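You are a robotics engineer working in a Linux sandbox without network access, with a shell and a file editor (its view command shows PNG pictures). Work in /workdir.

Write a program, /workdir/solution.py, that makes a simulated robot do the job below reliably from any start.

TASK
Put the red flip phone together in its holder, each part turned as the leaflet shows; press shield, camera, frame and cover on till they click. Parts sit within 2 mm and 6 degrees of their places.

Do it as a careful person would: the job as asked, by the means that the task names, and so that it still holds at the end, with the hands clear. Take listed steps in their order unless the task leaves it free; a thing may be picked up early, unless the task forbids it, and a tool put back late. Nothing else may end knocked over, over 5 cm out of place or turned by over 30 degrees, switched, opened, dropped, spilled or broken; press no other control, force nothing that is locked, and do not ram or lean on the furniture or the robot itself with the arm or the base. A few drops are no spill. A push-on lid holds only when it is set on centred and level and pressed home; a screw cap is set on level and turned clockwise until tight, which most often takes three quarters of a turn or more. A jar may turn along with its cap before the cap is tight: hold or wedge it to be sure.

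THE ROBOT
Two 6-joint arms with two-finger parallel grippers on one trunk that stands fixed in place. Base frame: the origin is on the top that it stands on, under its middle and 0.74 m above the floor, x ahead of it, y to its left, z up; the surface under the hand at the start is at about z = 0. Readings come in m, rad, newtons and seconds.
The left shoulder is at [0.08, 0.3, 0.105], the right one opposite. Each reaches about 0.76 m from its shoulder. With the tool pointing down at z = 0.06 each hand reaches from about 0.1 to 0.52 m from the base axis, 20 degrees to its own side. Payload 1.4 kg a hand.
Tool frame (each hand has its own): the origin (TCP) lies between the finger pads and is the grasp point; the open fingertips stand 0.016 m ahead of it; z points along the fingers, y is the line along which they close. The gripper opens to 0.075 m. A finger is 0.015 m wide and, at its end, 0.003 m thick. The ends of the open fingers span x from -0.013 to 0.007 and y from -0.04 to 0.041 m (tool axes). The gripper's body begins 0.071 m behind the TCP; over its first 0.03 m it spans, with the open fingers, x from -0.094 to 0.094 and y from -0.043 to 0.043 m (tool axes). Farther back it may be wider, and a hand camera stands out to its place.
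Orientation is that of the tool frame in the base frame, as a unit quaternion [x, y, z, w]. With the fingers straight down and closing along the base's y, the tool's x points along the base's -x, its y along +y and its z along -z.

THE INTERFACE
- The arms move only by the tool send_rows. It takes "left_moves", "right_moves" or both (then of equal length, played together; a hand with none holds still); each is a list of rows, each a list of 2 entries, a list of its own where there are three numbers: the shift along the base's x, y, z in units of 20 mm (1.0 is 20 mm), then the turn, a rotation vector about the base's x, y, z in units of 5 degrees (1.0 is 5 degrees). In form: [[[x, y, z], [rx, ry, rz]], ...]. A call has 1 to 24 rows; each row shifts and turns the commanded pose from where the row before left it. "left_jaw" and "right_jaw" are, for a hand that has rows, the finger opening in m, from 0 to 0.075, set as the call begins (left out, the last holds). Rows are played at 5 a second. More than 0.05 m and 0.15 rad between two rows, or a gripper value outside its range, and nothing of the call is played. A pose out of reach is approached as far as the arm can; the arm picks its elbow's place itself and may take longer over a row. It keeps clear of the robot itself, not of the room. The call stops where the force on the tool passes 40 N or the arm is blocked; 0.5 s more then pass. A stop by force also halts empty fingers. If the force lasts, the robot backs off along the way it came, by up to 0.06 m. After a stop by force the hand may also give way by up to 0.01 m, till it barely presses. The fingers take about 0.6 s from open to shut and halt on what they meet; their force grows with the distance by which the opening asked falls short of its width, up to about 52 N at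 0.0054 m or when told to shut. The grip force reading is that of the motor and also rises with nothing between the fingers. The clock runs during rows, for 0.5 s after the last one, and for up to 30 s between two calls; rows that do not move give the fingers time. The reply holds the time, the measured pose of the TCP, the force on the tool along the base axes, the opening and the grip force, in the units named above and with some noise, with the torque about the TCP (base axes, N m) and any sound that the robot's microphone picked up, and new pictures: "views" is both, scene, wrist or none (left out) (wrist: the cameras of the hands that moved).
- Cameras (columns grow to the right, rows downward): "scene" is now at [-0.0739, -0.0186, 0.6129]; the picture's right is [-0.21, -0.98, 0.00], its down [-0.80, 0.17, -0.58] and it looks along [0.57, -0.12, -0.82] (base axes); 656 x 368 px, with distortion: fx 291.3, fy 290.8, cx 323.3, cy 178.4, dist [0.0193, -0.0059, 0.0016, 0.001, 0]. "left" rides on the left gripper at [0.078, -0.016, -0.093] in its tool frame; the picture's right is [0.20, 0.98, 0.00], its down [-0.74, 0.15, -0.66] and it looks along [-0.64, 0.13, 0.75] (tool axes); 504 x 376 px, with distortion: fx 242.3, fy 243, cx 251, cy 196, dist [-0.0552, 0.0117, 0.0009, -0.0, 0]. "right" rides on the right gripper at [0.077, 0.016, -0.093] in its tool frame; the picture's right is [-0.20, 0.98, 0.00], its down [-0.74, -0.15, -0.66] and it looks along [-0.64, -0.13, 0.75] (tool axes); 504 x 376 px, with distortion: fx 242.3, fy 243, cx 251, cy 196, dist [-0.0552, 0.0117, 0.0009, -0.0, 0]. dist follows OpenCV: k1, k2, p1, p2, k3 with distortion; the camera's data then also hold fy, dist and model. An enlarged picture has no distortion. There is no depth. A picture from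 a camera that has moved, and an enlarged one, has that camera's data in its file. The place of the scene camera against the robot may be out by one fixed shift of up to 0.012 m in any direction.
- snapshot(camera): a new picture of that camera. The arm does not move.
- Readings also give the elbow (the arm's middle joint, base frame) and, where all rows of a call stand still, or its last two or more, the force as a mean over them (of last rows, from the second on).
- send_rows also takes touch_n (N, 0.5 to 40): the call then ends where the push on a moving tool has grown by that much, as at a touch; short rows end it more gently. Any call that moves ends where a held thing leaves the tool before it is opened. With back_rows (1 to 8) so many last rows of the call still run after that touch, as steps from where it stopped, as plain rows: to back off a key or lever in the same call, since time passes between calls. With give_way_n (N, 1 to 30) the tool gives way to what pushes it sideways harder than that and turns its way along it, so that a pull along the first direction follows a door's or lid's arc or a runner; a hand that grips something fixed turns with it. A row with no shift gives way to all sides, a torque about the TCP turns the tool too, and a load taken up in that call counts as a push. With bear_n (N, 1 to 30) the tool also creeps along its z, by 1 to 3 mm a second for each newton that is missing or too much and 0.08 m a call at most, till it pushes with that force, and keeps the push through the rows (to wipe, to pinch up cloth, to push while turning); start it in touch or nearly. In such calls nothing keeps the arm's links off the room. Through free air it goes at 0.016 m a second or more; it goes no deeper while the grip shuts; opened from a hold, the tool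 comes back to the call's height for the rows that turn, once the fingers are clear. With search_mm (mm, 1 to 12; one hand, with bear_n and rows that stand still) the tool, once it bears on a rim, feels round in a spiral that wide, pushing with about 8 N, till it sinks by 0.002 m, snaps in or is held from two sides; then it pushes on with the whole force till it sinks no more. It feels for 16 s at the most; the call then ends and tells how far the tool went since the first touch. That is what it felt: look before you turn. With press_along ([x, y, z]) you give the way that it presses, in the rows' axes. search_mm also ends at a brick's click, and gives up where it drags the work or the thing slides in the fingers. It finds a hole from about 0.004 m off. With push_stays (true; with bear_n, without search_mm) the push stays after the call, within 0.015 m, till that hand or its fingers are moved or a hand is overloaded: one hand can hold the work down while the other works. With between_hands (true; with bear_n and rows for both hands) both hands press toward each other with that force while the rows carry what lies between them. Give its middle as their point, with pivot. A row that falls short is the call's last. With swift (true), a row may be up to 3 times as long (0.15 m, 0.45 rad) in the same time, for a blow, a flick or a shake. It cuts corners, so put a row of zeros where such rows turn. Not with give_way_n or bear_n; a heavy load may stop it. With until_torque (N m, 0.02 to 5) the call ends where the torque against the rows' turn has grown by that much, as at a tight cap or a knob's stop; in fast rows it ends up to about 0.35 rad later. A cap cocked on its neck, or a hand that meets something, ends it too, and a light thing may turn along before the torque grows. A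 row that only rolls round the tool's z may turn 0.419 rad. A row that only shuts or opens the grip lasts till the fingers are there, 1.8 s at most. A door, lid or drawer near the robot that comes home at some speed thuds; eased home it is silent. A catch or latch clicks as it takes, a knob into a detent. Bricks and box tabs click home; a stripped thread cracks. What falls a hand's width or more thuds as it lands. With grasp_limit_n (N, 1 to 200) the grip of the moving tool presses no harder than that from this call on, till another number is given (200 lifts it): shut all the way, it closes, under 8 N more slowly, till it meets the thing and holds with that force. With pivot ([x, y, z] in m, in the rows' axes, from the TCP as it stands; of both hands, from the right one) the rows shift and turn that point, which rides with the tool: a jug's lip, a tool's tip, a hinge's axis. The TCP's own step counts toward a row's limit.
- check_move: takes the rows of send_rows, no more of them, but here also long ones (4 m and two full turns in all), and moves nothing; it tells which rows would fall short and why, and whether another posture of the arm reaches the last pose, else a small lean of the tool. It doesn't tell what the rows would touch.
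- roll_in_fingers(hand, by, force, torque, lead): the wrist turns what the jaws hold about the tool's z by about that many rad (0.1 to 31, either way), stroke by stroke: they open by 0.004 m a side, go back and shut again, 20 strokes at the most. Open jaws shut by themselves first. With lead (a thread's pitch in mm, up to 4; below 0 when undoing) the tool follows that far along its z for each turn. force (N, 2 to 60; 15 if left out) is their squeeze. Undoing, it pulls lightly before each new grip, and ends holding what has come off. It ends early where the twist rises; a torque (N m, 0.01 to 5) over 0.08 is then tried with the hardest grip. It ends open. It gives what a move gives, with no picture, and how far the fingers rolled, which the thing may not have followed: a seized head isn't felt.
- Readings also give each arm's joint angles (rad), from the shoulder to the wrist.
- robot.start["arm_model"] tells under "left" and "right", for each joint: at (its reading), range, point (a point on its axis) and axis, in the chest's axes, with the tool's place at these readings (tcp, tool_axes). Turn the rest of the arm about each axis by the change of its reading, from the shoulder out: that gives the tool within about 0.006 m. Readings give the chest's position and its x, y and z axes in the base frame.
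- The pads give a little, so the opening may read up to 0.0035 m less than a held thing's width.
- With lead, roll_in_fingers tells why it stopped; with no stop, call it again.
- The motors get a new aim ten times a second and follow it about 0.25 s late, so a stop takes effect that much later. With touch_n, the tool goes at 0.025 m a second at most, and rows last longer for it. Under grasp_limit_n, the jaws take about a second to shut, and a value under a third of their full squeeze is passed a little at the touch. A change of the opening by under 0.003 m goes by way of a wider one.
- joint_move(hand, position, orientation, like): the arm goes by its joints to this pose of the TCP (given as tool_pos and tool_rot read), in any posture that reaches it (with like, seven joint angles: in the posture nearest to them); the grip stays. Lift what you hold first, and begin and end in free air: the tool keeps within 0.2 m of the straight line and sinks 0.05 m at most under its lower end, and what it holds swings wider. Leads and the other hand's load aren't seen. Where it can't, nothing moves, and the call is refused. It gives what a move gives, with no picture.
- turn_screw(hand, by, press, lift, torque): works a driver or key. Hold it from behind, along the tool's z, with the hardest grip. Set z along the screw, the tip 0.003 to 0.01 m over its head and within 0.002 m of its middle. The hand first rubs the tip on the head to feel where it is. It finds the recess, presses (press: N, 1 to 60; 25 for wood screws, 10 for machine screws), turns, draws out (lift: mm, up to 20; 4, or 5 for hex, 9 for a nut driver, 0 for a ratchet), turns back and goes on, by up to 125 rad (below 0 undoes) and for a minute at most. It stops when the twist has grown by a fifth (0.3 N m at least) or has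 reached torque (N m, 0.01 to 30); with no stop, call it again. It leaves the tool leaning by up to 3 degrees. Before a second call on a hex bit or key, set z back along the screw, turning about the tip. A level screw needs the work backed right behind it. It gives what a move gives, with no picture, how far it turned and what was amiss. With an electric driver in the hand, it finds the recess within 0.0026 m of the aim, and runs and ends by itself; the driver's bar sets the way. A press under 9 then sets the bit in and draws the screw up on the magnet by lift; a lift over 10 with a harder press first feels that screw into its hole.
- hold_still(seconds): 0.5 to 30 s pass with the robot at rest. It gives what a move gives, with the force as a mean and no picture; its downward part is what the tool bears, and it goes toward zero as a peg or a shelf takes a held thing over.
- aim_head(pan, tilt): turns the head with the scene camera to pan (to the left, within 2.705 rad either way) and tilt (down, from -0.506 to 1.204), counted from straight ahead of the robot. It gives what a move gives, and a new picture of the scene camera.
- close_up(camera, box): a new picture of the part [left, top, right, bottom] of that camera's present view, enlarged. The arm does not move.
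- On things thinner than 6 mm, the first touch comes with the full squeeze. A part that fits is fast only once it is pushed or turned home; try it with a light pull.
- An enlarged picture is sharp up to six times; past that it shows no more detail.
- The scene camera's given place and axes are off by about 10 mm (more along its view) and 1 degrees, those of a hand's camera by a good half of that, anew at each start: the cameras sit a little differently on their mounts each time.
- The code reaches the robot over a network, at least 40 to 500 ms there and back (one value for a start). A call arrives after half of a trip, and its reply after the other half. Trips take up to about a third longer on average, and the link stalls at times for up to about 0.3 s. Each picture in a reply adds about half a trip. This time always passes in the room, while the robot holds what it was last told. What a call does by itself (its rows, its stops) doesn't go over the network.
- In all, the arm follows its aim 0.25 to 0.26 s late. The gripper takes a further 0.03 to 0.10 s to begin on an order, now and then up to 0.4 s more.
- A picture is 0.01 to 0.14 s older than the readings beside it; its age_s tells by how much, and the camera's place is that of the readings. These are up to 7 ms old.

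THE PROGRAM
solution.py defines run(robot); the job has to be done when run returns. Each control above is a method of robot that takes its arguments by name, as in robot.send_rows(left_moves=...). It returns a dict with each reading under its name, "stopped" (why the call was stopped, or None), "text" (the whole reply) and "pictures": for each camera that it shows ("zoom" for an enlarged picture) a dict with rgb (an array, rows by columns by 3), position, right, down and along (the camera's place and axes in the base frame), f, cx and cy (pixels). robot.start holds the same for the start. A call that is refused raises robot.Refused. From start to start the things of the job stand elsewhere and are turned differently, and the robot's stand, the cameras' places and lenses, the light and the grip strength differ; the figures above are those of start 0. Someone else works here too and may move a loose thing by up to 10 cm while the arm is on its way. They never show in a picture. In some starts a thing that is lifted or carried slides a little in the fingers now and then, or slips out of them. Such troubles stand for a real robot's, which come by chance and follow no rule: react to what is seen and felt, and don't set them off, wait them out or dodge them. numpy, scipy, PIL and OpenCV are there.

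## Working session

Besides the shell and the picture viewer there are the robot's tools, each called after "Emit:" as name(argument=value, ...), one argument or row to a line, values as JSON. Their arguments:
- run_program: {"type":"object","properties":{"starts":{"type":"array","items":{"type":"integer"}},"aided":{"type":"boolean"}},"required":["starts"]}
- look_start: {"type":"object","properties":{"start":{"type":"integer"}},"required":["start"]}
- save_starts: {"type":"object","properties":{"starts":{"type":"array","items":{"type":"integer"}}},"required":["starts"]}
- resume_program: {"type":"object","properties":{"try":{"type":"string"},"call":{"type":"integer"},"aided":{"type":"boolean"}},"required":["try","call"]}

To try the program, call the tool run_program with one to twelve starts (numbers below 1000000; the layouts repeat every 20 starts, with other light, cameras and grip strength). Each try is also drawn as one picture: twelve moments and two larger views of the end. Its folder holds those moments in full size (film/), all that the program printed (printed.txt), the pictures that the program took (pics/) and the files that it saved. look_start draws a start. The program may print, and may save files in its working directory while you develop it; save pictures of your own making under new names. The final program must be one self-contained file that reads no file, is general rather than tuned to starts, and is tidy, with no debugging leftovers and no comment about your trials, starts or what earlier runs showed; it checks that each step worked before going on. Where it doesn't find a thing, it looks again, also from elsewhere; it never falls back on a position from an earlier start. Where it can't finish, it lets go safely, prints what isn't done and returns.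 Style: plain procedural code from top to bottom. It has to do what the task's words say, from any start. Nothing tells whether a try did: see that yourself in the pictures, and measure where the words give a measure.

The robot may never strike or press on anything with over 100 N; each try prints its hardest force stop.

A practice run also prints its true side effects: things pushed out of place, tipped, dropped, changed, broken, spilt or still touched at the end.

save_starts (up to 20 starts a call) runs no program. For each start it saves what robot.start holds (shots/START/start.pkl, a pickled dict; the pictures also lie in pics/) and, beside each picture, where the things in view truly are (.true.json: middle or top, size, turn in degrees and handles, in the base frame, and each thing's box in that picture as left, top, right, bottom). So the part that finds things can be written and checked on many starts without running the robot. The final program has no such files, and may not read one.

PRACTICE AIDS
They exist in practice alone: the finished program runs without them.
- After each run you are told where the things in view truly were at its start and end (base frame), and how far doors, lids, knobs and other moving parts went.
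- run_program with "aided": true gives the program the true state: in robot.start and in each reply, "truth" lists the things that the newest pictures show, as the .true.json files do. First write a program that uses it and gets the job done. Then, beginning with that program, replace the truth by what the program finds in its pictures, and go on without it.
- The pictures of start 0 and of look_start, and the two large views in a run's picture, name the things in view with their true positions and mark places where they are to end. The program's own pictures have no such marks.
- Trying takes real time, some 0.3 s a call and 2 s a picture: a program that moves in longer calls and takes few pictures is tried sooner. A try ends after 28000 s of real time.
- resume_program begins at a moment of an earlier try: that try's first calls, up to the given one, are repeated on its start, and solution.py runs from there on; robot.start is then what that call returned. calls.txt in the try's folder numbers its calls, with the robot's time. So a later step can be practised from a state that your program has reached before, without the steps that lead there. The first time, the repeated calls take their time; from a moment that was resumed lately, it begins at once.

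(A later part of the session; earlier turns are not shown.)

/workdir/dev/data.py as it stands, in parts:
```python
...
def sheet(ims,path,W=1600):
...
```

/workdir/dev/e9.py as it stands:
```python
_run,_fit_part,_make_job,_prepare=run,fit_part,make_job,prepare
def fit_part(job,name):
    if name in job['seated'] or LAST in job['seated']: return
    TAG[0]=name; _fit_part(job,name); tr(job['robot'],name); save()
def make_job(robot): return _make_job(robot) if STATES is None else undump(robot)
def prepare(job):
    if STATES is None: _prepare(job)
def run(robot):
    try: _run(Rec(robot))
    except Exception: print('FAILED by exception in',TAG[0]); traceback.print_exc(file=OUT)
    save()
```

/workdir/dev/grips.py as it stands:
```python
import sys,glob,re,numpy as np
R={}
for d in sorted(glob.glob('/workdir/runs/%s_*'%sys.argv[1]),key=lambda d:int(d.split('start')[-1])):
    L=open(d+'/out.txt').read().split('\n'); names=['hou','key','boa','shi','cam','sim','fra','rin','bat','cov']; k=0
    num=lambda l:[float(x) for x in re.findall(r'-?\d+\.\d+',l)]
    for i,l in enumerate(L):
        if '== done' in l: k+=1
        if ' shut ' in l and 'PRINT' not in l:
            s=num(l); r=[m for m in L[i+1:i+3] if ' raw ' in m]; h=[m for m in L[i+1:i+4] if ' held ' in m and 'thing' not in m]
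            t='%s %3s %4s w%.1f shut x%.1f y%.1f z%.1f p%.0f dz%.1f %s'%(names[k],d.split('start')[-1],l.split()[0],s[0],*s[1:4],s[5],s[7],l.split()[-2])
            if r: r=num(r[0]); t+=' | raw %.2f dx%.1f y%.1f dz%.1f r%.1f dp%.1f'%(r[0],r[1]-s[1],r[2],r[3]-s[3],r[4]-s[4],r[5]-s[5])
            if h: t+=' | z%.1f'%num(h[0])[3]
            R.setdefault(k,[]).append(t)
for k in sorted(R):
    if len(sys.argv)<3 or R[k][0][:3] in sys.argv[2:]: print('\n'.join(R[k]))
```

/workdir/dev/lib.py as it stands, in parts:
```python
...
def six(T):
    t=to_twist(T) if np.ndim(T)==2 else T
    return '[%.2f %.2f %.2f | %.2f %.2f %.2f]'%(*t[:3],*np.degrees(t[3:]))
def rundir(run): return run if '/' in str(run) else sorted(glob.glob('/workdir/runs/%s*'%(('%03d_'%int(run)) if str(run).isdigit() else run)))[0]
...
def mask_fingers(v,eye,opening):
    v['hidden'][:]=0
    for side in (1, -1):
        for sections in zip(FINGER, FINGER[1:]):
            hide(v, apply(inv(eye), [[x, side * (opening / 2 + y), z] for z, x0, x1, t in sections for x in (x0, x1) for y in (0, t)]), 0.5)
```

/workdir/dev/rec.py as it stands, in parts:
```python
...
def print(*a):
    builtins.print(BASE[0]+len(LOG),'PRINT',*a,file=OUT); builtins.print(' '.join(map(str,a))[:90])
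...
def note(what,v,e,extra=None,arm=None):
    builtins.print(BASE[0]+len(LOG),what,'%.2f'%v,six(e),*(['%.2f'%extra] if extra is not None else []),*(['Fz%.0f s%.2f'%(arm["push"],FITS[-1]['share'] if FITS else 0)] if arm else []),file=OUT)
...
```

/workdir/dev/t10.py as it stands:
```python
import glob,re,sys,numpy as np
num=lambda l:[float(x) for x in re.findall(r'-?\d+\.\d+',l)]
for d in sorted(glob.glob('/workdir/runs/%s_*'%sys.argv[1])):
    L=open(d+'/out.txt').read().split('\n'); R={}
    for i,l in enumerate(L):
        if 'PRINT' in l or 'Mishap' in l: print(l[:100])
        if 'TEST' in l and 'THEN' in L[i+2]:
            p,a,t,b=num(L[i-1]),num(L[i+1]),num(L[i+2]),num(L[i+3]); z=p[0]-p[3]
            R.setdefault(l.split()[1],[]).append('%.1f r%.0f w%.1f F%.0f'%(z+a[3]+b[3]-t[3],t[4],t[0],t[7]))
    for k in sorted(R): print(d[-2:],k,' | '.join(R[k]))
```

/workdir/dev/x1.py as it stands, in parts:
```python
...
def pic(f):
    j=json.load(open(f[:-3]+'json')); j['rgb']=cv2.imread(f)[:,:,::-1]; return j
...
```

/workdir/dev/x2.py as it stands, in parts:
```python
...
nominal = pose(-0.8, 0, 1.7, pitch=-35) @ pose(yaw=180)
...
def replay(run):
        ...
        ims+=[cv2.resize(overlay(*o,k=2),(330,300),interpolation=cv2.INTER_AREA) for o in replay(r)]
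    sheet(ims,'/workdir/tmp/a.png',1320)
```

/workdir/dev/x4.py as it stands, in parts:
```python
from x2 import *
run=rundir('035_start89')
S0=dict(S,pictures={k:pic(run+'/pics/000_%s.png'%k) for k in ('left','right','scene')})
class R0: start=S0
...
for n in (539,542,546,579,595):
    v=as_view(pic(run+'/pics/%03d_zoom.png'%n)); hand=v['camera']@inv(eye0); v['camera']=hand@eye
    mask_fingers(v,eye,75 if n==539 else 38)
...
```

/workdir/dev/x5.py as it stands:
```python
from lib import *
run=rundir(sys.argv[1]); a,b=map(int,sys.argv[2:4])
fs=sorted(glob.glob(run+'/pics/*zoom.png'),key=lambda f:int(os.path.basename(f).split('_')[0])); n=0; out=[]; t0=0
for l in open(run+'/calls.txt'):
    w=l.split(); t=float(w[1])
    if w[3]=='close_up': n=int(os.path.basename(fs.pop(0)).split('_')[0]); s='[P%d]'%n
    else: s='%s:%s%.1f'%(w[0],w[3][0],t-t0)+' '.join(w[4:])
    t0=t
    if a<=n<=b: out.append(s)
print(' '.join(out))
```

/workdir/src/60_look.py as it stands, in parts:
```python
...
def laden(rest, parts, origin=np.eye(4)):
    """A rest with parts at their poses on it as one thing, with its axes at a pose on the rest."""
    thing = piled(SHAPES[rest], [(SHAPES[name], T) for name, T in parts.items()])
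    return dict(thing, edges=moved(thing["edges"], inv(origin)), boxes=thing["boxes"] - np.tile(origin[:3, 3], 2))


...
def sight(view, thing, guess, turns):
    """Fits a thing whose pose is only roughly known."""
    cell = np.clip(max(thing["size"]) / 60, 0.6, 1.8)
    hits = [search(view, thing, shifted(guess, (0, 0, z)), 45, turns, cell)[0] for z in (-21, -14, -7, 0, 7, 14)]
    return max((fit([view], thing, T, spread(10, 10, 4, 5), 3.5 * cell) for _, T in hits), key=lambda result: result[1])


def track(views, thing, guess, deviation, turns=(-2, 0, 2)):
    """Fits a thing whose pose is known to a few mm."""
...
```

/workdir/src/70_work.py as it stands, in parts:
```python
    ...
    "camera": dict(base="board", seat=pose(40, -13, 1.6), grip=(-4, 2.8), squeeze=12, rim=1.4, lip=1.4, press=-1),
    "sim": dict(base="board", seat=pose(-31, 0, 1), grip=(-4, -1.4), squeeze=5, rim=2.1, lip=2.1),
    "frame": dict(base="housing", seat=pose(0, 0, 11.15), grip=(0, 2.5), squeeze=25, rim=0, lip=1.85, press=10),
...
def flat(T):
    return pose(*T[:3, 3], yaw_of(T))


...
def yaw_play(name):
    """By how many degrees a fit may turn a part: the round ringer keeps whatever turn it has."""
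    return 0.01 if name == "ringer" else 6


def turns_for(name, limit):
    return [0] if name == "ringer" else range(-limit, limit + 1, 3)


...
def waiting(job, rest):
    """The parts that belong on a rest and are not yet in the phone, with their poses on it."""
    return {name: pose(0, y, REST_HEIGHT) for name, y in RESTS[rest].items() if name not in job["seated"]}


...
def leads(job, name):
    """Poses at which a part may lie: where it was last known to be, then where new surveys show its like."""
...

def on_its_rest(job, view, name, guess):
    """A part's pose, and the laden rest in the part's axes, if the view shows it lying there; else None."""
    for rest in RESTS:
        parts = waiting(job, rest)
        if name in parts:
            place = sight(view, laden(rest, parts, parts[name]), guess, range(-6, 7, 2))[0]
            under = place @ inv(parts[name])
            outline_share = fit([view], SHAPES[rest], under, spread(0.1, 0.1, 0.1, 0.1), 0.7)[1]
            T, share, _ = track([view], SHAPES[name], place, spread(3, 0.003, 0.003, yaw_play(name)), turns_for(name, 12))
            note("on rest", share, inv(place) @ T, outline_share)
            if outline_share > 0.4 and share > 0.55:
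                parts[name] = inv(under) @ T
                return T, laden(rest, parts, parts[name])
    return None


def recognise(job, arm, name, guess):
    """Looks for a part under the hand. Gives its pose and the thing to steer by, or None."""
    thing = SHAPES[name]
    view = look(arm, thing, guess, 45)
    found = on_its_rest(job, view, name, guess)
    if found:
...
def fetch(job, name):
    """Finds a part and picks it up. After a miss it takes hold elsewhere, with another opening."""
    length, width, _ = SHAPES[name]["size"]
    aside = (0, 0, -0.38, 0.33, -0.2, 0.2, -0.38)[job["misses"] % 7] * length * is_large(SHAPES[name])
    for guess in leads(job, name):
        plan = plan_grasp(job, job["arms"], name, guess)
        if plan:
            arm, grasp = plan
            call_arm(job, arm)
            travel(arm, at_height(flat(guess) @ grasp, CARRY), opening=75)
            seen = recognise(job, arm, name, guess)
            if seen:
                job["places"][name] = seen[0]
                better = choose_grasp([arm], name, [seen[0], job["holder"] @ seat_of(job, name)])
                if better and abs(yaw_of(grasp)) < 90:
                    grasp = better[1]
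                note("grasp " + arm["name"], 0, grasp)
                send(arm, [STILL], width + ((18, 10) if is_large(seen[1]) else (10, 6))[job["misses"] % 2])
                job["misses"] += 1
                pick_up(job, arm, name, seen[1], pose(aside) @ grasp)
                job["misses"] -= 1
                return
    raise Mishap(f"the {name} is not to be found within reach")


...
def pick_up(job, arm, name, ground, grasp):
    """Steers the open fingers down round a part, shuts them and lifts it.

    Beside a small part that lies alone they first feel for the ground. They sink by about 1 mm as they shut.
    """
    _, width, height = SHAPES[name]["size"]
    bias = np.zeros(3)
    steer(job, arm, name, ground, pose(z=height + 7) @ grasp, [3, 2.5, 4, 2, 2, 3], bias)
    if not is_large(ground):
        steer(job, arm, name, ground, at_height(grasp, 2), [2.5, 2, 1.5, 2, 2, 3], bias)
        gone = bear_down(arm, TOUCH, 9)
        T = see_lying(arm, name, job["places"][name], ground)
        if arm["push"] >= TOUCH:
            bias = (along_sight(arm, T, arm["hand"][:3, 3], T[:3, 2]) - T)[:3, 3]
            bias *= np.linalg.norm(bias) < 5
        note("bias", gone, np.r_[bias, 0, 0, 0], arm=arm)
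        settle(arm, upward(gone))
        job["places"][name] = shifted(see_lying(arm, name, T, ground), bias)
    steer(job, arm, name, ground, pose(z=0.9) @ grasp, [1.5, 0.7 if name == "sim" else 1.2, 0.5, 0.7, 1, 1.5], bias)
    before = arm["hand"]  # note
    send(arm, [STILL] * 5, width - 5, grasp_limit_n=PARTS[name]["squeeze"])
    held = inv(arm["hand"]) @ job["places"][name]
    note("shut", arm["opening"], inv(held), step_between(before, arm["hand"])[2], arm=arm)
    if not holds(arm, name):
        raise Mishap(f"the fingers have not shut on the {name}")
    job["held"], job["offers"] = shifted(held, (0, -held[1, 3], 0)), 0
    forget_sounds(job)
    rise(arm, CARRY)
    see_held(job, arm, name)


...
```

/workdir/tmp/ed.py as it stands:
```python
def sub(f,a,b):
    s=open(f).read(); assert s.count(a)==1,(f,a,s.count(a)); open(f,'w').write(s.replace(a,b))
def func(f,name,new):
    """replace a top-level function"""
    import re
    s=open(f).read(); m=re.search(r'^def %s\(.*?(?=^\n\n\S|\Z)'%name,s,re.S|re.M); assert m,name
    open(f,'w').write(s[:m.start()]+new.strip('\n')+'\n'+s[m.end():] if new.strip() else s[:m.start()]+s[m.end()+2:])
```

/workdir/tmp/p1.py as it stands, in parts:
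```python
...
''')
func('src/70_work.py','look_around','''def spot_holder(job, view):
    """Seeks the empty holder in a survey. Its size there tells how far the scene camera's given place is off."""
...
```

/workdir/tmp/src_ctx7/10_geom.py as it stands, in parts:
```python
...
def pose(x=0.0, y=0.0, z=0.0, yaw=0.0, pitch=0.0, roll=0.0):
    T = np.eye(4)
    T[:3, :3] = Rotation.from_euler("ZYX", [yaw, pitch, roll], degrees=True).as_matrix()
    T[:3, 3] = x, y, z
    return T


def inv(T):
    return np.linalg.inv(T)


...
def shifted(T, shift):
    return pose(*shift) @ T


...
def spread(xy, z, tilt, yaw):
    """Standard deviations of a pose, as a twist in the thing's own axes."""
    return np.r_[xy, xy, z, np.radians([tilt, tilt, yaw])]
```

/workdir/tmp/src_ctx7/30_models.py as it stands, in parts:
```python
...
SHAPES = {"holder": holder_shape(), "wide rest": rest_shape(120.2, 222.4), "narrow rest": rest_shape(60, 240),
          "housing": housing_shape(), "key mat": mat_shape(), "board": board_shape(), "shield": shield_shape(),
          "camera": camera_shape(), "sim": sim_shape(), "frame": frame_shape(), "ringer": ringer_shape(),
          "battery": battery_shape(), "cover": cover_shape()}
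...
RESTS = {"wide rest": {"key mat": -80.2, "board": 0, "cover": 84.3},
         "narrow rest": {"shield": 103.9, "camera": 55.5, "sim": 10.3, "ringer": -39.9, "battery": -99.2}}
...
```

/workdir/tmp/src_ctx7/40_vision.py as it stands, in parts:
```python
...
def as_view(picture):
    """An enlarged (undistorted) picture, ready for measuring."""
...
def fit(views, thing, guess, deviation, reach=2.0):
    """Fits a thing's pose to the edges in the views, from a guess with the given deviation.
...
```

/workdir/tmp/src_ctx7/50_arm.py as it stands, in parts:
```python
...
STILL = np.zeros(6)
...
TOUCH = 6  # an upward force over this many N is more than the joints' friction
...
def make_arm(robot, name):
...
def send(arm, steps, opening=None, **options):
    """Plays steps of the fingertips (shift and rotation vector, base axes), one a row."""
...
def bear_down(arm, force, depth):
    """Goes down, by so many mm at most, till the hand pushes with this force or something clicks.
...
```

```bash
cd /workdir/dev && for r in 020 021 022 023 024; do python3 grips.py $r sim; done 2>/dev/null| sort -t z -k2 | cut -c1-110; for r in 026 027 028 029 030 031 032 033; do echo run $r; python3 t10.py $r 2>/dev/null| cut -c1-900; done
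```

```text
sim  23  288 w14.3 shut x-2.4 y-0.9 z-0.7 p-4 dz-1.0 Fz1 | raw 0.88 dx-0.8 y0.3 dz-1.0 r9.5 dp0.8 | z-2.7
sim  50  358 w14.0 shut x-2.3 y0.1 z-1.0 p-4 dz-1.3 Fz1
sim  31  395 w14.5 shut x-2.8 y0.4 z-1.2 p-4 dz-0.6 Fz2 | raw 0.93 dx0.1 y0.1 dz-0.3 r-3.2 dp0.6
sim   2  305 w14.7 shut x-2.9 y-0.3 z-1.3 p-4 dz-1.4 Fz0 | raw 0.91 dx-0.8 y0.0 dz-0.9 r2.2 dp1.1 | z-3.1
sim  42  346 w14.4 shut x-2.3 y0.5 z-1.3 p-4 dz-1.6 Fz2 | raw 0.91 dx0.1 y-0.4 dz-1.1 r-6.9 dp1.3
sim  28  309 w14.6 shut x-1.8 y0.8 z-1.4 p-6 dz-1.3 Fz1 | raw 1.00 dx-1.3 y0.1 dz-0.4 r-2.4 dp1.0 | z-3.4
sim  50  372 w14.3 shut x-3.3 y0.8 z-1.7 p-4 dz-1.6 Fz0 | raw 0.98 dx-1.9 y-0.1 dz0.1 r-5.3 dp1.4
sim  56  346 w14.5 shut x-3.4 y-0.7 z-1.7 p-6 dz-1.6 Fz0 | raw 1.00 dx-0.9 y0.0 dz-0.8 r0.7 dp0.8
sim  48  558 w10.6 shut x-2.7 y0.5 z-2.0 p-12 dz-2.2 Fz1
sim  43  303 w14.3 shut x-4.1 y-0.1 z-2.1 p-4 dz-2.4 Fz0 | raw 0.89 dx-0.7 y-0.2 dz-1.6 r-6.4 dp1.5
sim  39  400 w14.4 shut x-3.8 y1.3 z-2.4 p-4 dz-2.2 Fz2 | raw 0.88 dx-0.1 y-0.3 dz-1.2 r-7.5 dp1.0 | z-3.6
sim  37  240 w14.5 shut x-4.4 y-0.9 z-2.5 p-12 dz-2.1 Fz1 | raw 1.00 dx-0.5 y0.2 dz-1.0 r2.2 dp1.2
sim   9  306 w14.4 shut x-5.0 y0.3 z-3.0 p-4 dz-2.8 Fz1 | raw 1.00 dx-0.7 y0.4 dz-2.0 r6.4 dp0.5 | z-5.8
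sim  21  443 w14.6 shut x-3.9 y-1.8 z-3.1 p-4 dz-2.6 Fz-0 | raw 1.00 dx-0.9 y0.3 dz-0.9 r2.1 dp1.1 | z-5.0
sim  34  284 w14.2 shut x-5.5 y-0.9 z-3.2 p-12 dz-3.1 Fz0 | raw 0.96 dx-2.2 y0.6 dz0.3 r5.2 dp1.9
sim  30  641 w14.2 shut x-4.7 y-1.1 z-3.2 p-4 dz-2.5 Fz-0 | raw 0.88 dx-1.3 y0.8 dz-1.9 r8.8 dp7.0 | z-5.8
sim  24  436 w14.9 shut x-3.8 y-1.4 z-4.2 p-4 dz-3.5 Fz0 | raw 1.00 dx-0.3 y-0.0 dz-0.7 r0.6 dp1.0 | z-5.2
sim  39  441 w14.4 shut x-4.5 y-6.3 z0.4 p-4 dz-0.6 Fz4 | raw 0.92 dx0.0 y0.2 dz-0.5 r3.3 dp-0.8 | z-0.1
sim   9  325 w14.1 shut x4.3 y-0.6 z1.0 p4 dz0.9 Fz-0 | z-2.0
sim  13  330 w14.7 shut x3.8 y-0.8 z1.1 p4 dz0.9 Fz0 | z-1.9
run 026
    raise Mishap(reply["stopped"])
<run_path>.Mishap: stopped in row 4 (right hand): the held thing left the tool; the commanded pose i
    raise Mishap(reply["stopped"])
<run_path>.Mishap: stopped in row 4 (right hand): the held thing left the tool; the commanded pose i
50 TEST0 -1.7 r3 w14.6 F6
50 TEST1 -1.9 r-2 w14.6 F5
50 TEST2 -3.1 r7 w14.0 F9
run 027
34 PRINT fell
48 TEST0 -2.2 r4 w14.5 F5
48 TEST1 -2.0 r-3 w9.2 F5
66 PRINT fell
50 TEST0 -1.8 r1 w14.6 F6 | -1.3 r1 w14.6 F4
50 TEST1 -0.8 r0 w14.6 F6 | -0.8 r0 w9.7 F2
50 TEST2 -1.8 r1 w14.3 F10
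run 028
48 TEST0 -2.5 r3 w14.5 F7 | -2.7 r-0 w14.5 F6 | -1.4 r3 w14.5 F8 | -0.8 r-0 w14.5 F6 | -0.8 r2 w14.5 F6 | -2.6 r2 w14.5 F6 | -1.3 r-1 w14.5 F7 | -0.4 r2 w14.5 F6
48 TEST1 -4.6 r-9 w14.2 F6 | -2.2 r-4 w14.5 F8 | -1.4 r-2 w14.5 F6 | -1.9 r-1 w14.5 F10 | -3.0 r-9 w14.2 F7 | -2.4 r-1 w14.5 F9 | -3.9 r-11 w14.5 F5 | -3.7 r-2 w14.5 F10
48 TEST2 -1.6 r2 w14.5 F14 | -2.5 r-7 w13.9 F12 | -3.9 r-4 w14.5 F6 | -0.3 r2 w14.2 F14 | -3.5 r2 w14.5 F14 | -1.6 r-1 w14.5 F14 | -2.1 r5 w14.5 F14 | -2.3 r-3 w14.5 F10
112 PRINT fell
50 TEST0 -3.0 r6 w14.3 F6 | -1.5 r-0 w14.3 F10 | -1.9 r-1 w14.3 F10 | -0.7 r2 w14.6 F8
50 TEST1 -2.4 r-2 w14.6 F6 | -2.3 r1 w14.6 F6 | -4.2 r1 w14.6 F7 | -3.3 r-7 w14.3 F5
50 TEST2 -2.9 r-2 w14.6 F6 | -2.6 r4 w14.6 F6 | -2.8 r10 w14.3 F4 | -0.6 r1 w13.5 F0
run 029
136 PRINT fell
23 TEST0 -0.0 r3 w14.6 F7 | -0.0 r4 w14.3 F10 | -1.7 r1 w14.3 F10 | -0.8 r-0 w14.3 F9
23 TEST1 -2.6 r-2 w14.6 F6 | -2.7 r-4 w14.3 F6 | -2.7 r-4 w14.6 F7 | 0.0 r-2 w14.6 F6
23 TEST2 -0.2 r-1 w14.6 F6 | -0.5 r0 w14.6 F7 | -2.0 r1 w14.6 F7
71 PRINT fell
30 TEST0 -1.8 r-4 w14.4 F8 | -0.9 r-3 w14.6 F6
30 TEST1 -2.2 r-5 w14.6 F6 | -2.5 r-4 w14.2 F10
30 TEST2 -0.8 r-4 w14.6 F7 | -0.9 r-4 w11.5 F0
run 030
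451 PRINT fell
30 TEST1 -2.2 r-0 w14.6 F8 | -2.4 r-6 w14.6 F6 | -2.3 r-0 w14.6 F6 | -0.9 r-0 w14.4 F10 | -1.2 r3 w14.6 F6 | -1.6 r4 w14.6 F6 | -3.1 r-0 w14.7 F5 | -3.3 r10 w14.6 F4 | -2.4 r-8 w14.2 F6 | -2.4 r-1 w14.4 F10 | -1.8 r3 w14.6 F7 | -3.2 r-5 w14.6 F6 | -2.4 r8 w14.4 F5 | -1.6 r-1 w14.6 F6 | -2.3 r0 w14.4 F10 | -2.2 r-1 w14.6 F6 | -2.6 r-2 w14.4 F10 | -1.9 r-3 w14.6 F7 | -2.8 r1 w14.6 F7 | -2.4 r0 w14.6 F7 | -3.9 r-9 w14.1 F7 | -1.7 r2 w14.6 F8 | -1.9 r6 w14.2 F7 | -4.2 r5 w14.4 F6 | -2.8 r-0 w14.6 F8 | -1.9 r-5 w14.4 F5 | -1.4 r-3 w14.2 F10 | -1.9 r-1 w14.6 F7 | -3.5 r-6 w14.2 F8 | -2.9 r6 w14.2 F7 | -2.7 r-4 w14.6 F7 | -0.2 r6 w9.9 F0
30 PRINT fell
35 TEST1 0.1 r14 w10.3 F1
run 031
run 032
30 TEST0 -7.0 r-5 w14.7 F8 | -7.5 r-4 w14.6 F8 | -6.4 r-2 w14.7 F6 | -7.3 r-4 w14.6 F6 | -6.6 r-1 w14.7 F6 | -7.0 r-3 w14.7 F7 | -6.8 r-8 w14.6 F5 | -7.5 r-1 w14.7 F6 | -6.9 r0 w14.7 F6 | -7.6 r5 w14.4 F9 | -7.3 r-6 w14.6 F5 | -6.3 r1 w14.7 F6
30 TEST1 -4.6 r0 w14.7 F6 | -3.6 r1 w14.6 F6 | -2.9 r-2 w14.6 F5 | -3.5 r3 w14.6 F5 | -4.7 r-0 w14.7 F6 | -4.9 r3 w14.7 F4 | -2.2 r-5 w14.6 F5 | -2.9 r1 w14.6 F5 | -3.3 r-3 w14.6 F5 | -4.3 r-10 w14.6 F4 | -4.3 r-3 w14.7 F6 | -2.3 r-2 w14.6 F6
30 TEST2 -3.9 r-7 w14.2 F7 | -4.5 r4 w14.6 F6 | -5.4 r3 w14.6 F6 | -3.6 r-2 w14.6 F6 | -4.4 r-4 w14.6 F5 | -4.1 r-1 w14.6 F6 | -3.7 r0 w14.6 F6 | -3.5 r2 w14.6 F6 | -2.9 r1 w14.6 F6 | -4.0 r-3 w14.6 F5 | -3.9 r-0 w14.6 F5 | -3.9 r-4 w14.6 F5
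423 PRINT fell
48 TEST0 -6.2 r0 w14.5 F7 | -7.6 r1 w14.9 F6 | -7.4 r-9 w14.5 F7 | -7.0 r-3 w14.5 F10 | -7.5 r11 w14.5 F5 | -6.0 r2 w14.9 F4 | -7.6 r-7 w14.5 F7 | -5.1 r-0 w14.5 F7 | -9.0 r0 w14.9 F6
48 TEST1 -3.1 r-1 w14.5 F5 | -5.2 r0 w14.9 F6 | -3.6 r-4 w14.9 F2 | -3.4 r3 w14.5 F6 | -4.0 r1 w14.5 F6 | -5.1 r-12 w14.5 F4 | -3.4 r-3 w14.5 F5 | -3.2 r-3 w14.5 F6 | -3.0 r2 w14.5 F6
48 TEST2 -4.4 r-5 w14.5 F7 | -4.3 r-0 w14.5 F9 | -4.0 r-5 w14.5 F4 | -4.2 r-0 w14.5 F7 | -4.8 r-5 w14.2 F7 | -5.3 r-12 w14.2 F7 | -3.9 r3 w14.5 F5 | -4.4 r-0 w14.5 F7 | -3.3 r-1 w10.6 F0
run 033
167 PRINT after 0.45864661654135336 [3.59 10.24 4.36 | 0.31 2.83 0.56]
30 TEST0 -1.5 r5 w14.7 F4 | -2.4 r-2 w14.6 F6 | -3.3 r-3 w14.6 F6 | -2.3 r0 w14.6 F5 | -2.5 r-6 w14.4 F4 | -2.7 r-6 w14.6 F5 | -3.4 r-5 w14.6 F5 | -2.3 r-2 w14.6 F5 | -3.9 r-4 w14.7 F6 | -2.7 r-5 w14.4 F4 | -2.4 r4 w14.6 F5 | -1.4 r-4 w13.6 F0
    raise Mishap(reply["stopped"])
<run_path>.Mishap: stopped in row 3 (right hand): the held thing left the tool; the commanded pose i
48 TEST0 -4.0 r-6 w14.9 F2 | -2.5 r-6 w14.9 F2 | -2.4 r-0 w14.5 F6 | -2.4 r-6 w14.5 F5 | -2.3 r-5 w14.5 F5 | -3.9 r-1 w14.9 F6 | -2.5 r-5 w14.5 F5 | -2.7 r-3 w14.5 F6 | -1.7 r-3 w14.9 F1 | -0.8 r1 w14.5 F6 | -1.0 r-1 w14.5 F7 | -2.5 r-3 w14.5 F5 | -1.4 r1 w14.5 F6 | -2.4 r-3 w14.5 F5 | -2.7 r-3 w14.5 F6 | -1.5 r1 w14.5 F5 | -0.7 r1 w14.9 F1 | -0.9 r-2 w14.5 F5 | -0.6 r1 w14.5 F5 | -0.8 r-7 w14.5 F4
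```

```bash
cd /workdir/runs && for r in 027_start48 028_start48 029_start30 030_start30 032_start48; do echo "== $r"; awk '/for cycle in range/{f=1} f{print; n++} n>=12{exit}' $r/solution.py | cut -c9-210 | grep -v "held=\|for k in\|e=apply\|if k"; done
```

```text
== 027_start48
for cycle in range(24):
    v=cycle%3
    steer(job, arm, name, ground, pose(z=8) @ grasp, [3, 2.5, 4, 2, 2, 3], bias)
    steer(job, arm, name, ground, pose(z=0.9) @ grasp, [2, 1.2, 0.9, 0.9, 1, 1.5], bias)
    before=arm['hand']
    if v==0: send(arm,[STILL]*3,width-0.5,grasp_limit_n=200)
    if v==1: send(arm,[STILL]*3,width-1.0,grasp_limit_n=200)
    if v==2: send(arm,[STILL]*2,width+2.6,grasp_limit_n=200); send(arm,[STILL]*2,width-0.8)
    measure('TEST%d'%v,before); before=arm['hand']
    send(arm, [STILL] * 5, width - 5, grasp_limit_n=6)
    if measure('THEN',before)<0.5: print('fell'); break
    send(arm,[STILL]*3,width+18); settle(arm,upward(8)); job['places'][name]=see_lying(arm,name,job['places'][name],ground)
== 028_start48
for cycle in range(24):
    v=cycle%3
    steer(job, arm, name, ground, pose(z=8) @ grasp, [3, 2.5, 4, 2, 2, 3], bias)
    steer(job, arm, name, ground, pose(z=-2) @ grasp, [2, 1.2, 0.9, 0.9, 1, 1.5], bias)
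    before=arm['hand']
    if v==0: send(arm,[upward(2.5),upward(2)],width+8,grasp_limit_n=200)
    if v==1: send(arm,[upward(1.5),upward(1.3)],width+8,grasp_limit_n=200)
    note('TEST%d'%v,arm['opening'],STILL,0); note('  move',0,step_between(before,arm['hand'])); before=arm['hand']
    send(arm, [upward(2),upward(1.5)]+[STILL]*3 if v==2 else [STILL] * 5, width - 5, grasp_limit_n=6)
    if measure('THEN',before)<0.5: print('fell'); break
    send(arm,[STILL]*3,width+18); settle(arm,upward(8)); job['places'][name]=see_lying(arm,name,job['places'][name],ground)
pt Exception: traceback.print_exc(file=OUT)
== 029_start30
for cycle in range(42):
    v=cycle%3
    steer(job, arm, name, ground, pose(z=8) @ grasp, [3, 2.5, 4, 2, 2, 3], bias)
    steer(job, arm, name, ground, pose(z=-3.5 if v==1 else -2) @ grasp, [2, 1.2, 0.9, 0.9, 1, 1.5], bias)
    before=arm['hand']
    send(arm,[upward(2.5),upward(2)],width+8,grasp_limit_n=200)
    note('TEST%d'%v,arm['opening'],STILL,0); note('  move',0,step_between(before,arm['hand'])); before=arm['hand']
    send(arm, [upward(0.4*(v==1))] * 5, width - (3 if v==2 else 5), grasp_limit_n=3 if v==2 else 6)
    if measure('THEN',before)<0.5: print('fell'); break
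    send(arm,[STILL]*3,width+18); settle(arm,upward(8)); job['places'][name]=see_lying(arm,name,job['places'][name],ground)
pt Exception: traceback.print_exc(file=OUT)
()
== 030_start30
for cycle in range(36):
    steer(job, arm, name, ground, pose(z=-3.5) @ grasp, [1.5, 1.2, 0.8, 0.9, 1, 1.5], bias)
    before=arm['hand']
    send(arm,[upward(2.5),upward(2)],width+8,grasp_limit_n=200)
    note('TEST1',arm['opening'],STILL,0); note('  move',0,step_between(before,arm['hand'])); before=arm['hand']
    send(arm, [upward(0.4)] * 5, width - 5, grasp_limit_n=6)
    S=measure('THEN',before)
    if arm['opening']<13.8: print('fell'); break
        e=job['places'][name][:3,3]+[0,0,0.6]-(arm['hand']@held)[:3,3]
== 032_start48
for cycle in range(36):
    v=cycle%3
    steer(job, arm, name, ground, (pose(z=-4.5) @ grasp,pose(z=0) @ grasp,pose(z=-2) @ grasp_of(name,28,0))[v], [1.5, 1.2, 0.8, 0.9, 1, 1.5], bias)
    before=arm['hand']
    note('TEST%d'%v,arm['opening'],STILL,0); note('  move',0,step_between(before,arm['hand'])); before=arm['hand']
    send(arm, [STILL] * 5, width - 5, grasp_limit_n=1.5 if v==1 else 6)
    S=measure('THEN',before)
    if arm['opening']<13.8: print('fell'); break
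        e=job['places'][name][:3,3]+[0,0,0.6]-(arm['hand']@held)[:3,3]
```

```bash
cd /workdir/dev && cat > x7.py <<'E'
import sys,glob,re
num=lambda l:[float(x) for x in re.findall(r'-?\d+\.\d+',l)]
K=int(sys.argv[1])
for r in sys.argv[2:]:
  for d in sorted(glob.glob('/workdir/runs/%s_*'%r),key=lambda d:int(d.split('start')[-1])):
    k=0; s=''; last=None
    for l in open(d+'/out.txt'):
        if '== done' in l: k+=1
        if k!=K: continue
        w=l.split()
        if w[1]=='set': last=l
        if w[1]=='result':
            if last: n=num(last); s+=' || set x%.1f y%.1f z%.1f w%.1f %s'%(*n[1:4],n[6],last.split()[-2]); last=None
            n=num(l); s+=' -> (%.1f %.1f %.1f r%.0f p%.0f w%.0f)'%tuple(n[1:7])
    print(r,d.split('start')[-1],s)
E
python3 x7.py 5 023 024 034
```

```text
023 2  || set x0.1 y-0.1 z5.4 w-0.1 Fz3 -> (-0.3 -0.1 0.7 r-1 p1 w-0) -> (0.4 -0.3 0.5 r-1 p1 w-0)
023 9  || set x0.1 y-0.2 z7.6 w0.2 Fz10 -> (0.1 -0.1 -0.0 r-1 p1 w0)
023 15 
023 21  || set x0.1 y0.2 z6.2 w-0.1 Fz6 -> (0.3 1.9 0.7 r6 p0 w0) -> (0.1 -0.4 -0.0 r-0 p1 w0)
023 23  || set x-0.2 y-0.2 z5.1 w-0.4 Fz3 -> (0.2 0.5 0.3 r-1 p1 w-0)
023 24  || set x0.3 y-0.2 z6.5 w-0.3 Fz1 -> (0.2 0.4 0.4 r-1 p1 w-0)
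023 28  || set x-0.3 y-0.1 z5.3 w-0.0 Fz2 -> (0.2 0.0 0.3 r-1 p1 w0)
023 30  || set x-0.5 y-0.5 z8.6 w0.2 Fz6 -> (-0.0 0.4 0.5 r-1 p1 w0)
023 36 
023 39  || set x-1.6 y-1.4 z6.4 w-0.2 Fz3 -> (-2.6 -10.5 1.9 r8 p-0 w17) || set x0.1 y0.0 z2.2 w0.3 Fz2 -> (0.1 -0.2 -0.0 r-1 p1 w-0)
024 31  || set x-0.1 y0.1 z3.4 w-0.2 Fz2 -> (0.2 -0.1 0.4 r-1 p1 w0)
024 34  || set x0.2 y-0.3 z3.5 w-0.0 Fz5 -> (-3.3 -0.0 1.3 r-1 p4 w-1) -> (0.6 -0.2 0.3 r-1 p1 w0)
024 35 
024 37  || set x-0.1 y0.1 z5.0 w-0.3 Fz3 -> (-0.1 0.2 0.4 r-1 p1 w-0)
024 38 
024 42  || set x-0.2 y0.4 z4.3 w0.1 Fz8 -> (0.1 0.5 0.5 r-1 p1 w-0)
024 43  || set x0.2 y-0.3 z6.3 w0.1 Fz0 -> (3.9 -0.0 0.9 r-1 p-3 w-0) -> (3.2 -0.4 0.6 r-1 p-4 w-0) -> (-0.3 0.6 0.1 r-1 p0 w0)
024 48 
024 50  || set x-0.1 y-0.0 z3.8 w0.0 Fz3 -> (0.5 0.1 -0.0 r-1 p1 w1)
024 56  || set x-0.2 y0.4 z3.8 w0.2 Fz6 -> (0.4 -0.1 0.5 r-1 p1 w-1)
034 60  || set x0.1 y-0.2 z4.3 w-0.2 Fz5 -> (0.4 0.1 -0.1 r-1 p1 w1)
034 61  || set x0.3 y-0.3 z4.8 w-0.2 Fz3 -> (0.2 0.4 0.3 r-1 p1 w-0)
034 64 
034 65  || set x-0.1 y-0.1 z4.6 w0.1 Fz1 -> (0.2 -0.3 0.2 r-1 p1 w0)
034 66  || set x-0.2 y0.3 z3.5 w0.1 Fz8 -> (0.6 -0.8 1.0 r-7 p0 w3) -> (-0.4 0.4 0.3 r-1 p0 w0)
034 67  || set x0.3 y-0.1 z5.3 w0.3 Fz5 -> (0.5 -0.3 0.4 r-1 p1 w0)
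034 68  || set x-0.1 y0.4 z3.2 w-0.1 Fz1 -> (0.2 0.4 0.3 r-1 p1 w1)
034 71  || set x0.2 y0.0 z5.8 w0.0 Fz2 -> (-0.2 -0.0 0.0 r-1 p-0 w-0)
034 72  || set x-0.3 y-0.3 z3.9 w0.1 Fz4 -> (-1.4 -0.2 0.7 r-0 p4 w-1) -> (0.7 0.3 -0.1 r-1 p1 w0)
034 75  || set x-0.1 y-0.2 z5.5 w-0.0 Fz3 -> (-1.2 0.6 0.7 r0 p4 w-4) -> (-1.1 0.5 0.8 r0 p4 w-4) -> (-0.9 0.3 0.7 r-0 p4 w-4) -> (-0.9 0.3 0.8 r-0 p4 w-4) -> (0.5 -0.1 -0.1 r-1 p1 w-1)
034 78  || set x-0.0 y0.0 z5.8 w0.1 Fz7 -> (0.0 -0.1 0.3 r-1 p-0 w-0)
034 79  || set x-0.2 y-0.2 z5.6 w-0.2 Fz2 -> (0.6 2.5 1.0 r6 p1 w-6) -> (0.6 2.3 0.9 r6 p1 w-6) -> (0.1 1.8 0.8 r6 p0 w-5) -> (0.2 1.7 0.7 r6 p0 w-5) -> (0.1 1.2 0.8 r6 p0 w-3) -> (-0.0 -0.3 0.3 r-0 p1 w0)
```

```bash
cd /workdir && cat > tmp/p2.py <<'E'
import sys; sys.path.insert(0,'/workdir/tmp')
from ed import *
func('src/70_work.py','on_its_rest','''def on_its_rest(job, view, name, guess):
    """A part's pose, and the laden rest in the part's axes, if the view shows it lying there; else None.

    The rest is fitted with the part at its usual place and also without it, as the part may have been shifted.
    """
    found, best = None, 0
    for rest in RESTS:
        parts = waiting(job, rest)
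        others = {other: T for other, T in parts.items() if other != name}
        for load in (parts, others) * (name in parts):
            place = sight(view, laden(rest, load, parts[name]), guess, range(-6, 7, 2))[0]
            under = place @ inv(parts[name])
            outline_share = fit([view], SHAPES[rest], under, spread(0.1, 0.1, 0.1, 0.1), 0.7)[1]
            T, share, _ = track([view], SHAPES[name], place, spread(3, 0.003, 0.003, yaw_play(name)), turns_for(name, 12))
            ground = laden(rest, {**others, name: inv(under) @ T}, inv(under) @ T)
            whole_share = fit([view], ground, T, spread(0.1, 0.1, 0.1, 0.1), 0.5)[1]
            note("on rest %.2f" % whole_share, share, inv(place) @ T, outline_share)
            if outline_share > 0.4 and share > 0.55 and whole_share > best + 0.03:
                found, best = (T, ground), whole_share
    return found
''')
sub('src/70_work.py','grip=(-4, -1.4), squeeze=5','grip=(-4, -3), squeeze=5')
E
python3 tmp/p2.py; cd dev; cat > x8.py <<'E'
from x2 import *
run=rundir('035_start89')
S0=dict(S,pictures={k:pic(run+'/pics/000_%s.png'%k) for k in ('left','right','scene')})
class R0: start=S0
arm=make_arm(R0,'right'); eye0=arm['eye']
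o=replay(run); v,th,T=o[-1]
eye=nominal@inv(T)@v['camera']
on_its_rest.__globals__['note']=lambda a,b,c,d=0: print('    ',a,'%.2f'%b,six(c),'%.2f'%d)
job={'seated':dict.fromkeys(['shield','camera','sim'])}
for n in map(int,sys.argv[1:]):
    v=as_view(pic(run+'/pics/%03d_zoom.png'%n)); hand=v['camera']@inv(eye0); v['camera']=hand@eye
    mask_fingers(v,eye,75)
    T,g=on_its_rest(job,v,'ringer',pose(425,-289,13,-10))
    T2,s2,_=track([v],SHAPES['ringer'],T,spread(5,10,1,.01))
    print(n,six(inv(T)@hand),'%.2f'%s2,six(inv(T2)@hand))
E
python3 x5.py 035_start89 595 660;  python3 x8.py 539 572 585
```

```text
[P595] 547:s4.1 548:s1.2 549:s1.4 550:s2.3 551:s1.7 [P601] 553:s4.7 554:s3.0 [P604] 556:s3.3 [P606] 558:s3.2 [P608] 560:s2.7 561:s1.2 562:s1.4 563:s2.2 564:s1.1 [P614] 566:s4.2 567:s3.0 [P618] 569:s3.3 [P620] 571:s3.3 [P622] 573:s3.3 [P624] 575:s3.3 [P626] 577:s3.8 578:s2.9 579:s1.2 580:s1.4 581:s1.7 [P632] 583:s4.9 584:s3.0 [P635] 586:s3.3 [P637] 588:s3.4 [P639] 590:s3.2 [P641] 592:s3.3 [P644] 594:s3.3 [P646] 596:s2.7 597:s1.3 598:s1.3 599:s2.2 600:s1.2 [P652] 602:s4.2 603:s3.0 [P655] 605:s3.3 [P657] 607:s3.3 [P659] 609:s3.3
ns/035_start89 left 0.82 0.81 [9.32 -3.60 6.56 | 0.00 0.00 -0.60] [9.29 -3.64 6.62 | 0.00 0.00 -0.62]
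ns/035_start89 right 0.74 0.74 [2.04 -5.41 -0.12 | -0.00 0.00 0.20] [2.01 -5.45 -0.06 | -0.00 0.00 0.19]
     on rest 0.99 0.99 [0.01 -0.01 -0.00 | 0.00 0.00 0.00] 0.86
     on rest 0.96 0.99 [0.00 1.69 -0.00 | 0.00 0.00 0.00] 0.86
539 [6.54 6.33 42.05 | 1.75 -3.75 3.06] 0.99 [6.15 6.29 42.88 | 1.88 -3.70 3.06]
     on rest 0.79 0.98 [0.05 -0.00 -0.00 | 0.00 -0.00 0.00] 0.69
     on rest 0.98 0.98 [0.60 1.05 -0.00 | -0.00 0.00 0.00] 0.86
572 [15.93 5.70 43.50 | 2.43 -4.08 11.02] 0.97 [15.72 5.73 44.24 | 2.37 -3.85 11.02]
     on rest 0.70 0.86 [0.08 0.03 -0.00 | 0.00 0.00 0.00] 0.87
     on rest 0.91 0.99 [1.26 0.49 -0.00 | 0.00 0.00 0.00] 0.88
585 [-6.17 1.07 44.94 | -0.18 -6.05 0.16] 1.00 [-6.81 1.16 46.28 | -0.15 -5.79 0.16]
```

```bash
cd /workdir && cat > tmp/p3.py <<'E'
import sys; sys.path.insert(0,'/workdir/tmp')
from ed import *
sub('src/70_work.py','''            ground = laden(rest, {**others, name: inv(under) @ T}, inv(under) @ T)
            whole_share = fit([view], ground, T, spread(0.1, 0.1, 0.1, 0.1), 0.5)[1]
            note("on rest %.2f" % whole_share, share, inv(place) @ T, outline_share)
            if outline_share > 0.4 and share > 0.55 and whole_share > best + 0.03:
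                found, best = (T, ground), whole_share
''','''            note("on rest", share, inv(place) @ T, outline_share)
            if outline_share > 0.4 and share > 0.55 and share + outline_share > best + 0.07:
                found, best = (T, laden(rest, {**others, name: inv(under) @ T}, inv(under) @ T)), share + outline_share
''')
E
python3 tmp/p3.py; cd dev; python3 x5.py 035_start89 135 275; cat > x9.py <<'E'
from x2 import *
run=rundir('035_start89')
S0=dict(S,pictures={k:pic(run+'/pics/000_%s.png'%k) for k in ('left','right','scene')})
class R0: start=S0
arm=make_arm(R0,'left'); eye0=arm['eye']
o=replay(run); v,th,T=o[0]
eye=nominal@inv(T)@v['camera']; ims=[]
for n in map(int,sys.argv[1:]):
    v=as_view(pic(run+'/pics/%03d_zoom.png'%n)); hand=v['camera']@inv(eye0); v['camera']=hand@eye
    T,s,_=sight(v,SHAPES['board'],flat(hand@pose(4,0,0)),range(-6,7,2))
    print(n,'%.2f'%s,six(T),six(inv(T)@hand)); ims.append(v['image'].astype(np.uint8))
sheet(ims,'/workdir/tmp/a.png',1520)
E
```

```text
[P136] 116:s3.4 [P139] 118:s3.4 119:s2.4 [P142] 121:s2.4 122:s1.2 123:s1.8 124:s1.3 [P148] [P149] 127:s1.6 128:s3.4 [P152] 130:s3.3 [P155] 132:s3.1 [P157] 134:s3.2 135:s1.1 136:s1.6 137:s2.4 138:s1.7 [P164] [P165] 141:s2.8 142:s3.4 [P168] 144:s3.2 [P171] 146:s3.2 [P173] 148:s2.6 149:s1.2 150:s1.6 151:s2.4 152:s1.8 [P180] [P181] 155:s1.9 156:s3.3 [P184] 158:s3.2 [P186] 160:s3.2 [P188] 162:s3.4 163:s1.2 164:s2.4 165:s2.3 166:s1.9 [P195] [P196] 169:s2.3 170:s3.3 [P200] 172:s3.1 [P202] 174:s3.2 [P204] 176:s2.5 177:s1.2 178:s2.6 179:s2.4 180:s1.7 [P211] [P212] 183:s1.5 184:s3.4 [P215] 186:s3.2 [P217] 188:s3.2 [P220] 190:s3.1 191:s1.2 192:s1.4 193:s2.4 194:s1.9 [P226] [P227] 197:s2.2 198:s3.4 [P231] 200:s3.2 [P233] 202:s3.2 [P235] 204:s2.7 205:s1.2 206:s2.0 207:s2.4 208:s1.7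 [P241] [P242] 211:s1.6 212:s3.4 [P246] 214:s3.2 [P248] 216:s3.1 [P250] 218:s3.4 219:s1.1 220:s1.2 221:s2.4 222:s1.8 [P257] [P258] 225:s2.1 226:s3.5 [P261] 228:s3.3 [P263] 230:s3.2 [P265] 232:s3.2 [P267] 234:s2.7 235:s2.4 [P271] 237:s5.0 [P273] [P274] 240:s3.3
```

```bash
cd /workdir/dev; python3 x9.py 157 173 188 204 220 267
```

```text
ns/035_start89 left 0.82 0.81 [9.32 -3.60 6.56 | 0.00 0.00 -0.60] [9.29 -3.64 6.62 | 0.00 0.00 -0.62]
ns/035_start89 right 0.74 0.74 [2.04 -5.41 -0.12 | -0.00 0.00 0.20] [2.01 -5.45 -0.06 | -0.00 0.00 0.19]
157 0.75 [367.65 171.59 8.91 | -15.48 -0.94 19.79] [-3.61 -0.69 3.15 | 0.37 -10.24 -0.33]
173 0.77 [367.98 171.17 8.95 | -15.32 -1.03 20.18] [-4.73 0.61 2.46 | 0.45 -10.19 -0.27]
188 0.71 [368.25 170.42 7.56 | -14.65 -0.94 20.27] [-42.88 0.37 3.55 | -0.06 -9.92 0.16]
204 0.84 [367.65 169.88 9.73 | -15.71 -1.17 20.76] [28.29 -0.18 2.02 | 0.43 -9.85 -0.20]
220 0.76 [370.65 169.05 8.19 | -14.67 -1.45 26.17] [-23.76 -0.16 2.99 | 0.48 -10.08 0.14]
267 0.77 [371.48 165.73 8.78 | -14.32 -0.98 28.85] [-4.01 -0.06 1.41 | 0.14 -10.04 -0.15]
```

View /workdir/tmp/a.png

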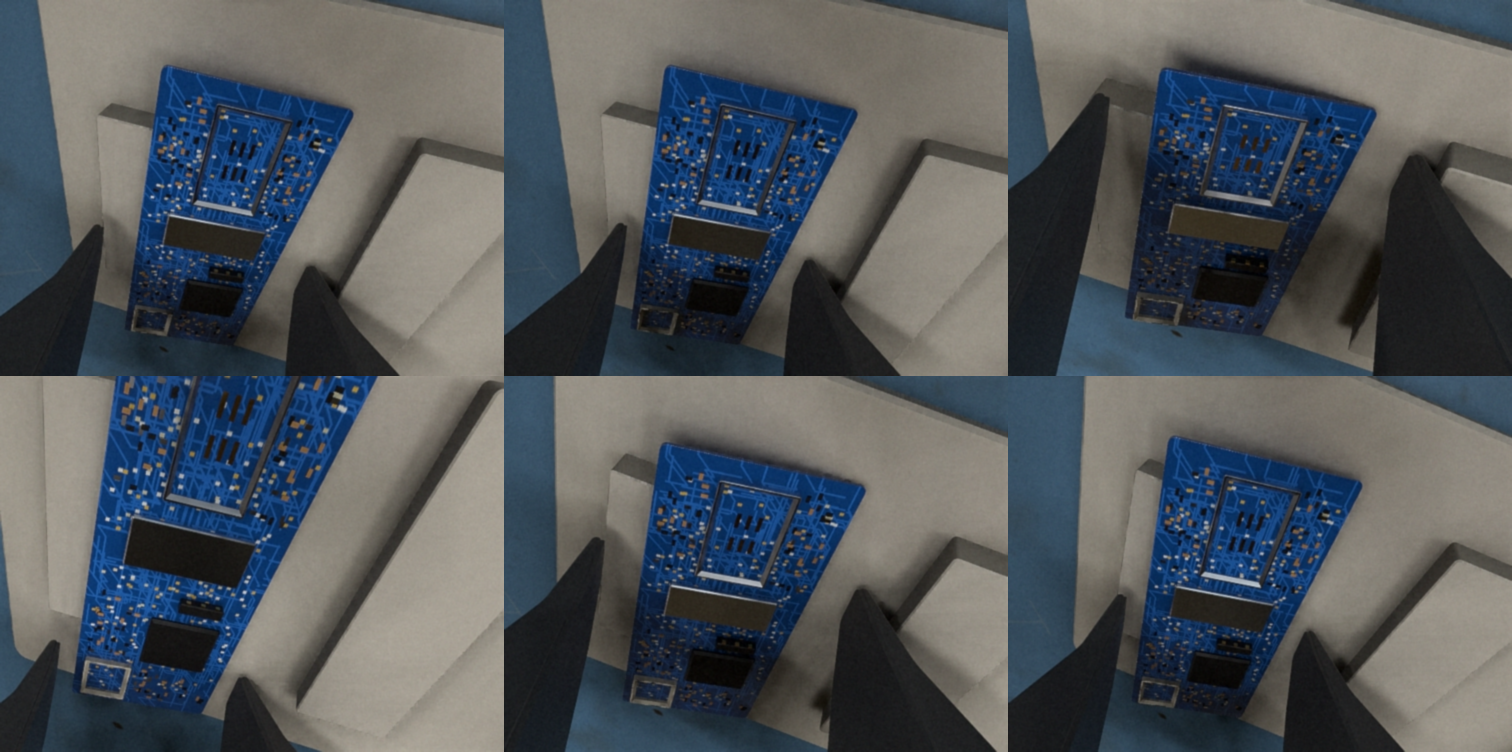

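```bash
cd /workdir && cat > tmp/p4.py <<'E'
import sys; sys.path.insert(0,'/workdir/tmp')
from ed import *
f='src/70_work.py'
sub(f,'''    before = arm["hand"]  # note
    send(arm, [STILL] * 5, width - 5, grasp_limit_n''','''    before = arm["hand"]  # note
    if arm["push"] > TOUCH and ground is SHAPES[name]:
        send(arm, [STILL] * 2, width + 3)
        bear_down(arm, TOUCH + 3, 5)
    send(arm, [STILL] * 5, width - 5, grasp_limit_n''')
sub(f,'''    Beside a small part that lies alone they first feel for the ground. They sink by about 1 mm as they shut.
''','''    Beside a small part that lies alone they first feel for the ground. They sink by about 1 mm as they shut.
    Where they stand on something, they follow it down as they close in, since the part may lie on a slant.
''')
sub(f,'''After a miss it takes hold elsewhere, with another opening."""''','''After a miss it takes hold lower and elsewhere, with another opening."""''')
sub(f,'''    for guess in leads(job, name):
        plan''','''    lower = (0, 0.7, 1.4)[job["misses"] % 3]
    for guess in leads(job, name):
        plan''')
sub(f,'pose(aside) @ grasp)','pose(aside, 0, -lower) @ grasp)')
E
python3 tmp/p4.py
printf "LAST='holder'\n" > tmp/last.py; ./build.sh dev/rec.py dev/e9.py tmp/last.py
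```

```text
(no output)
```

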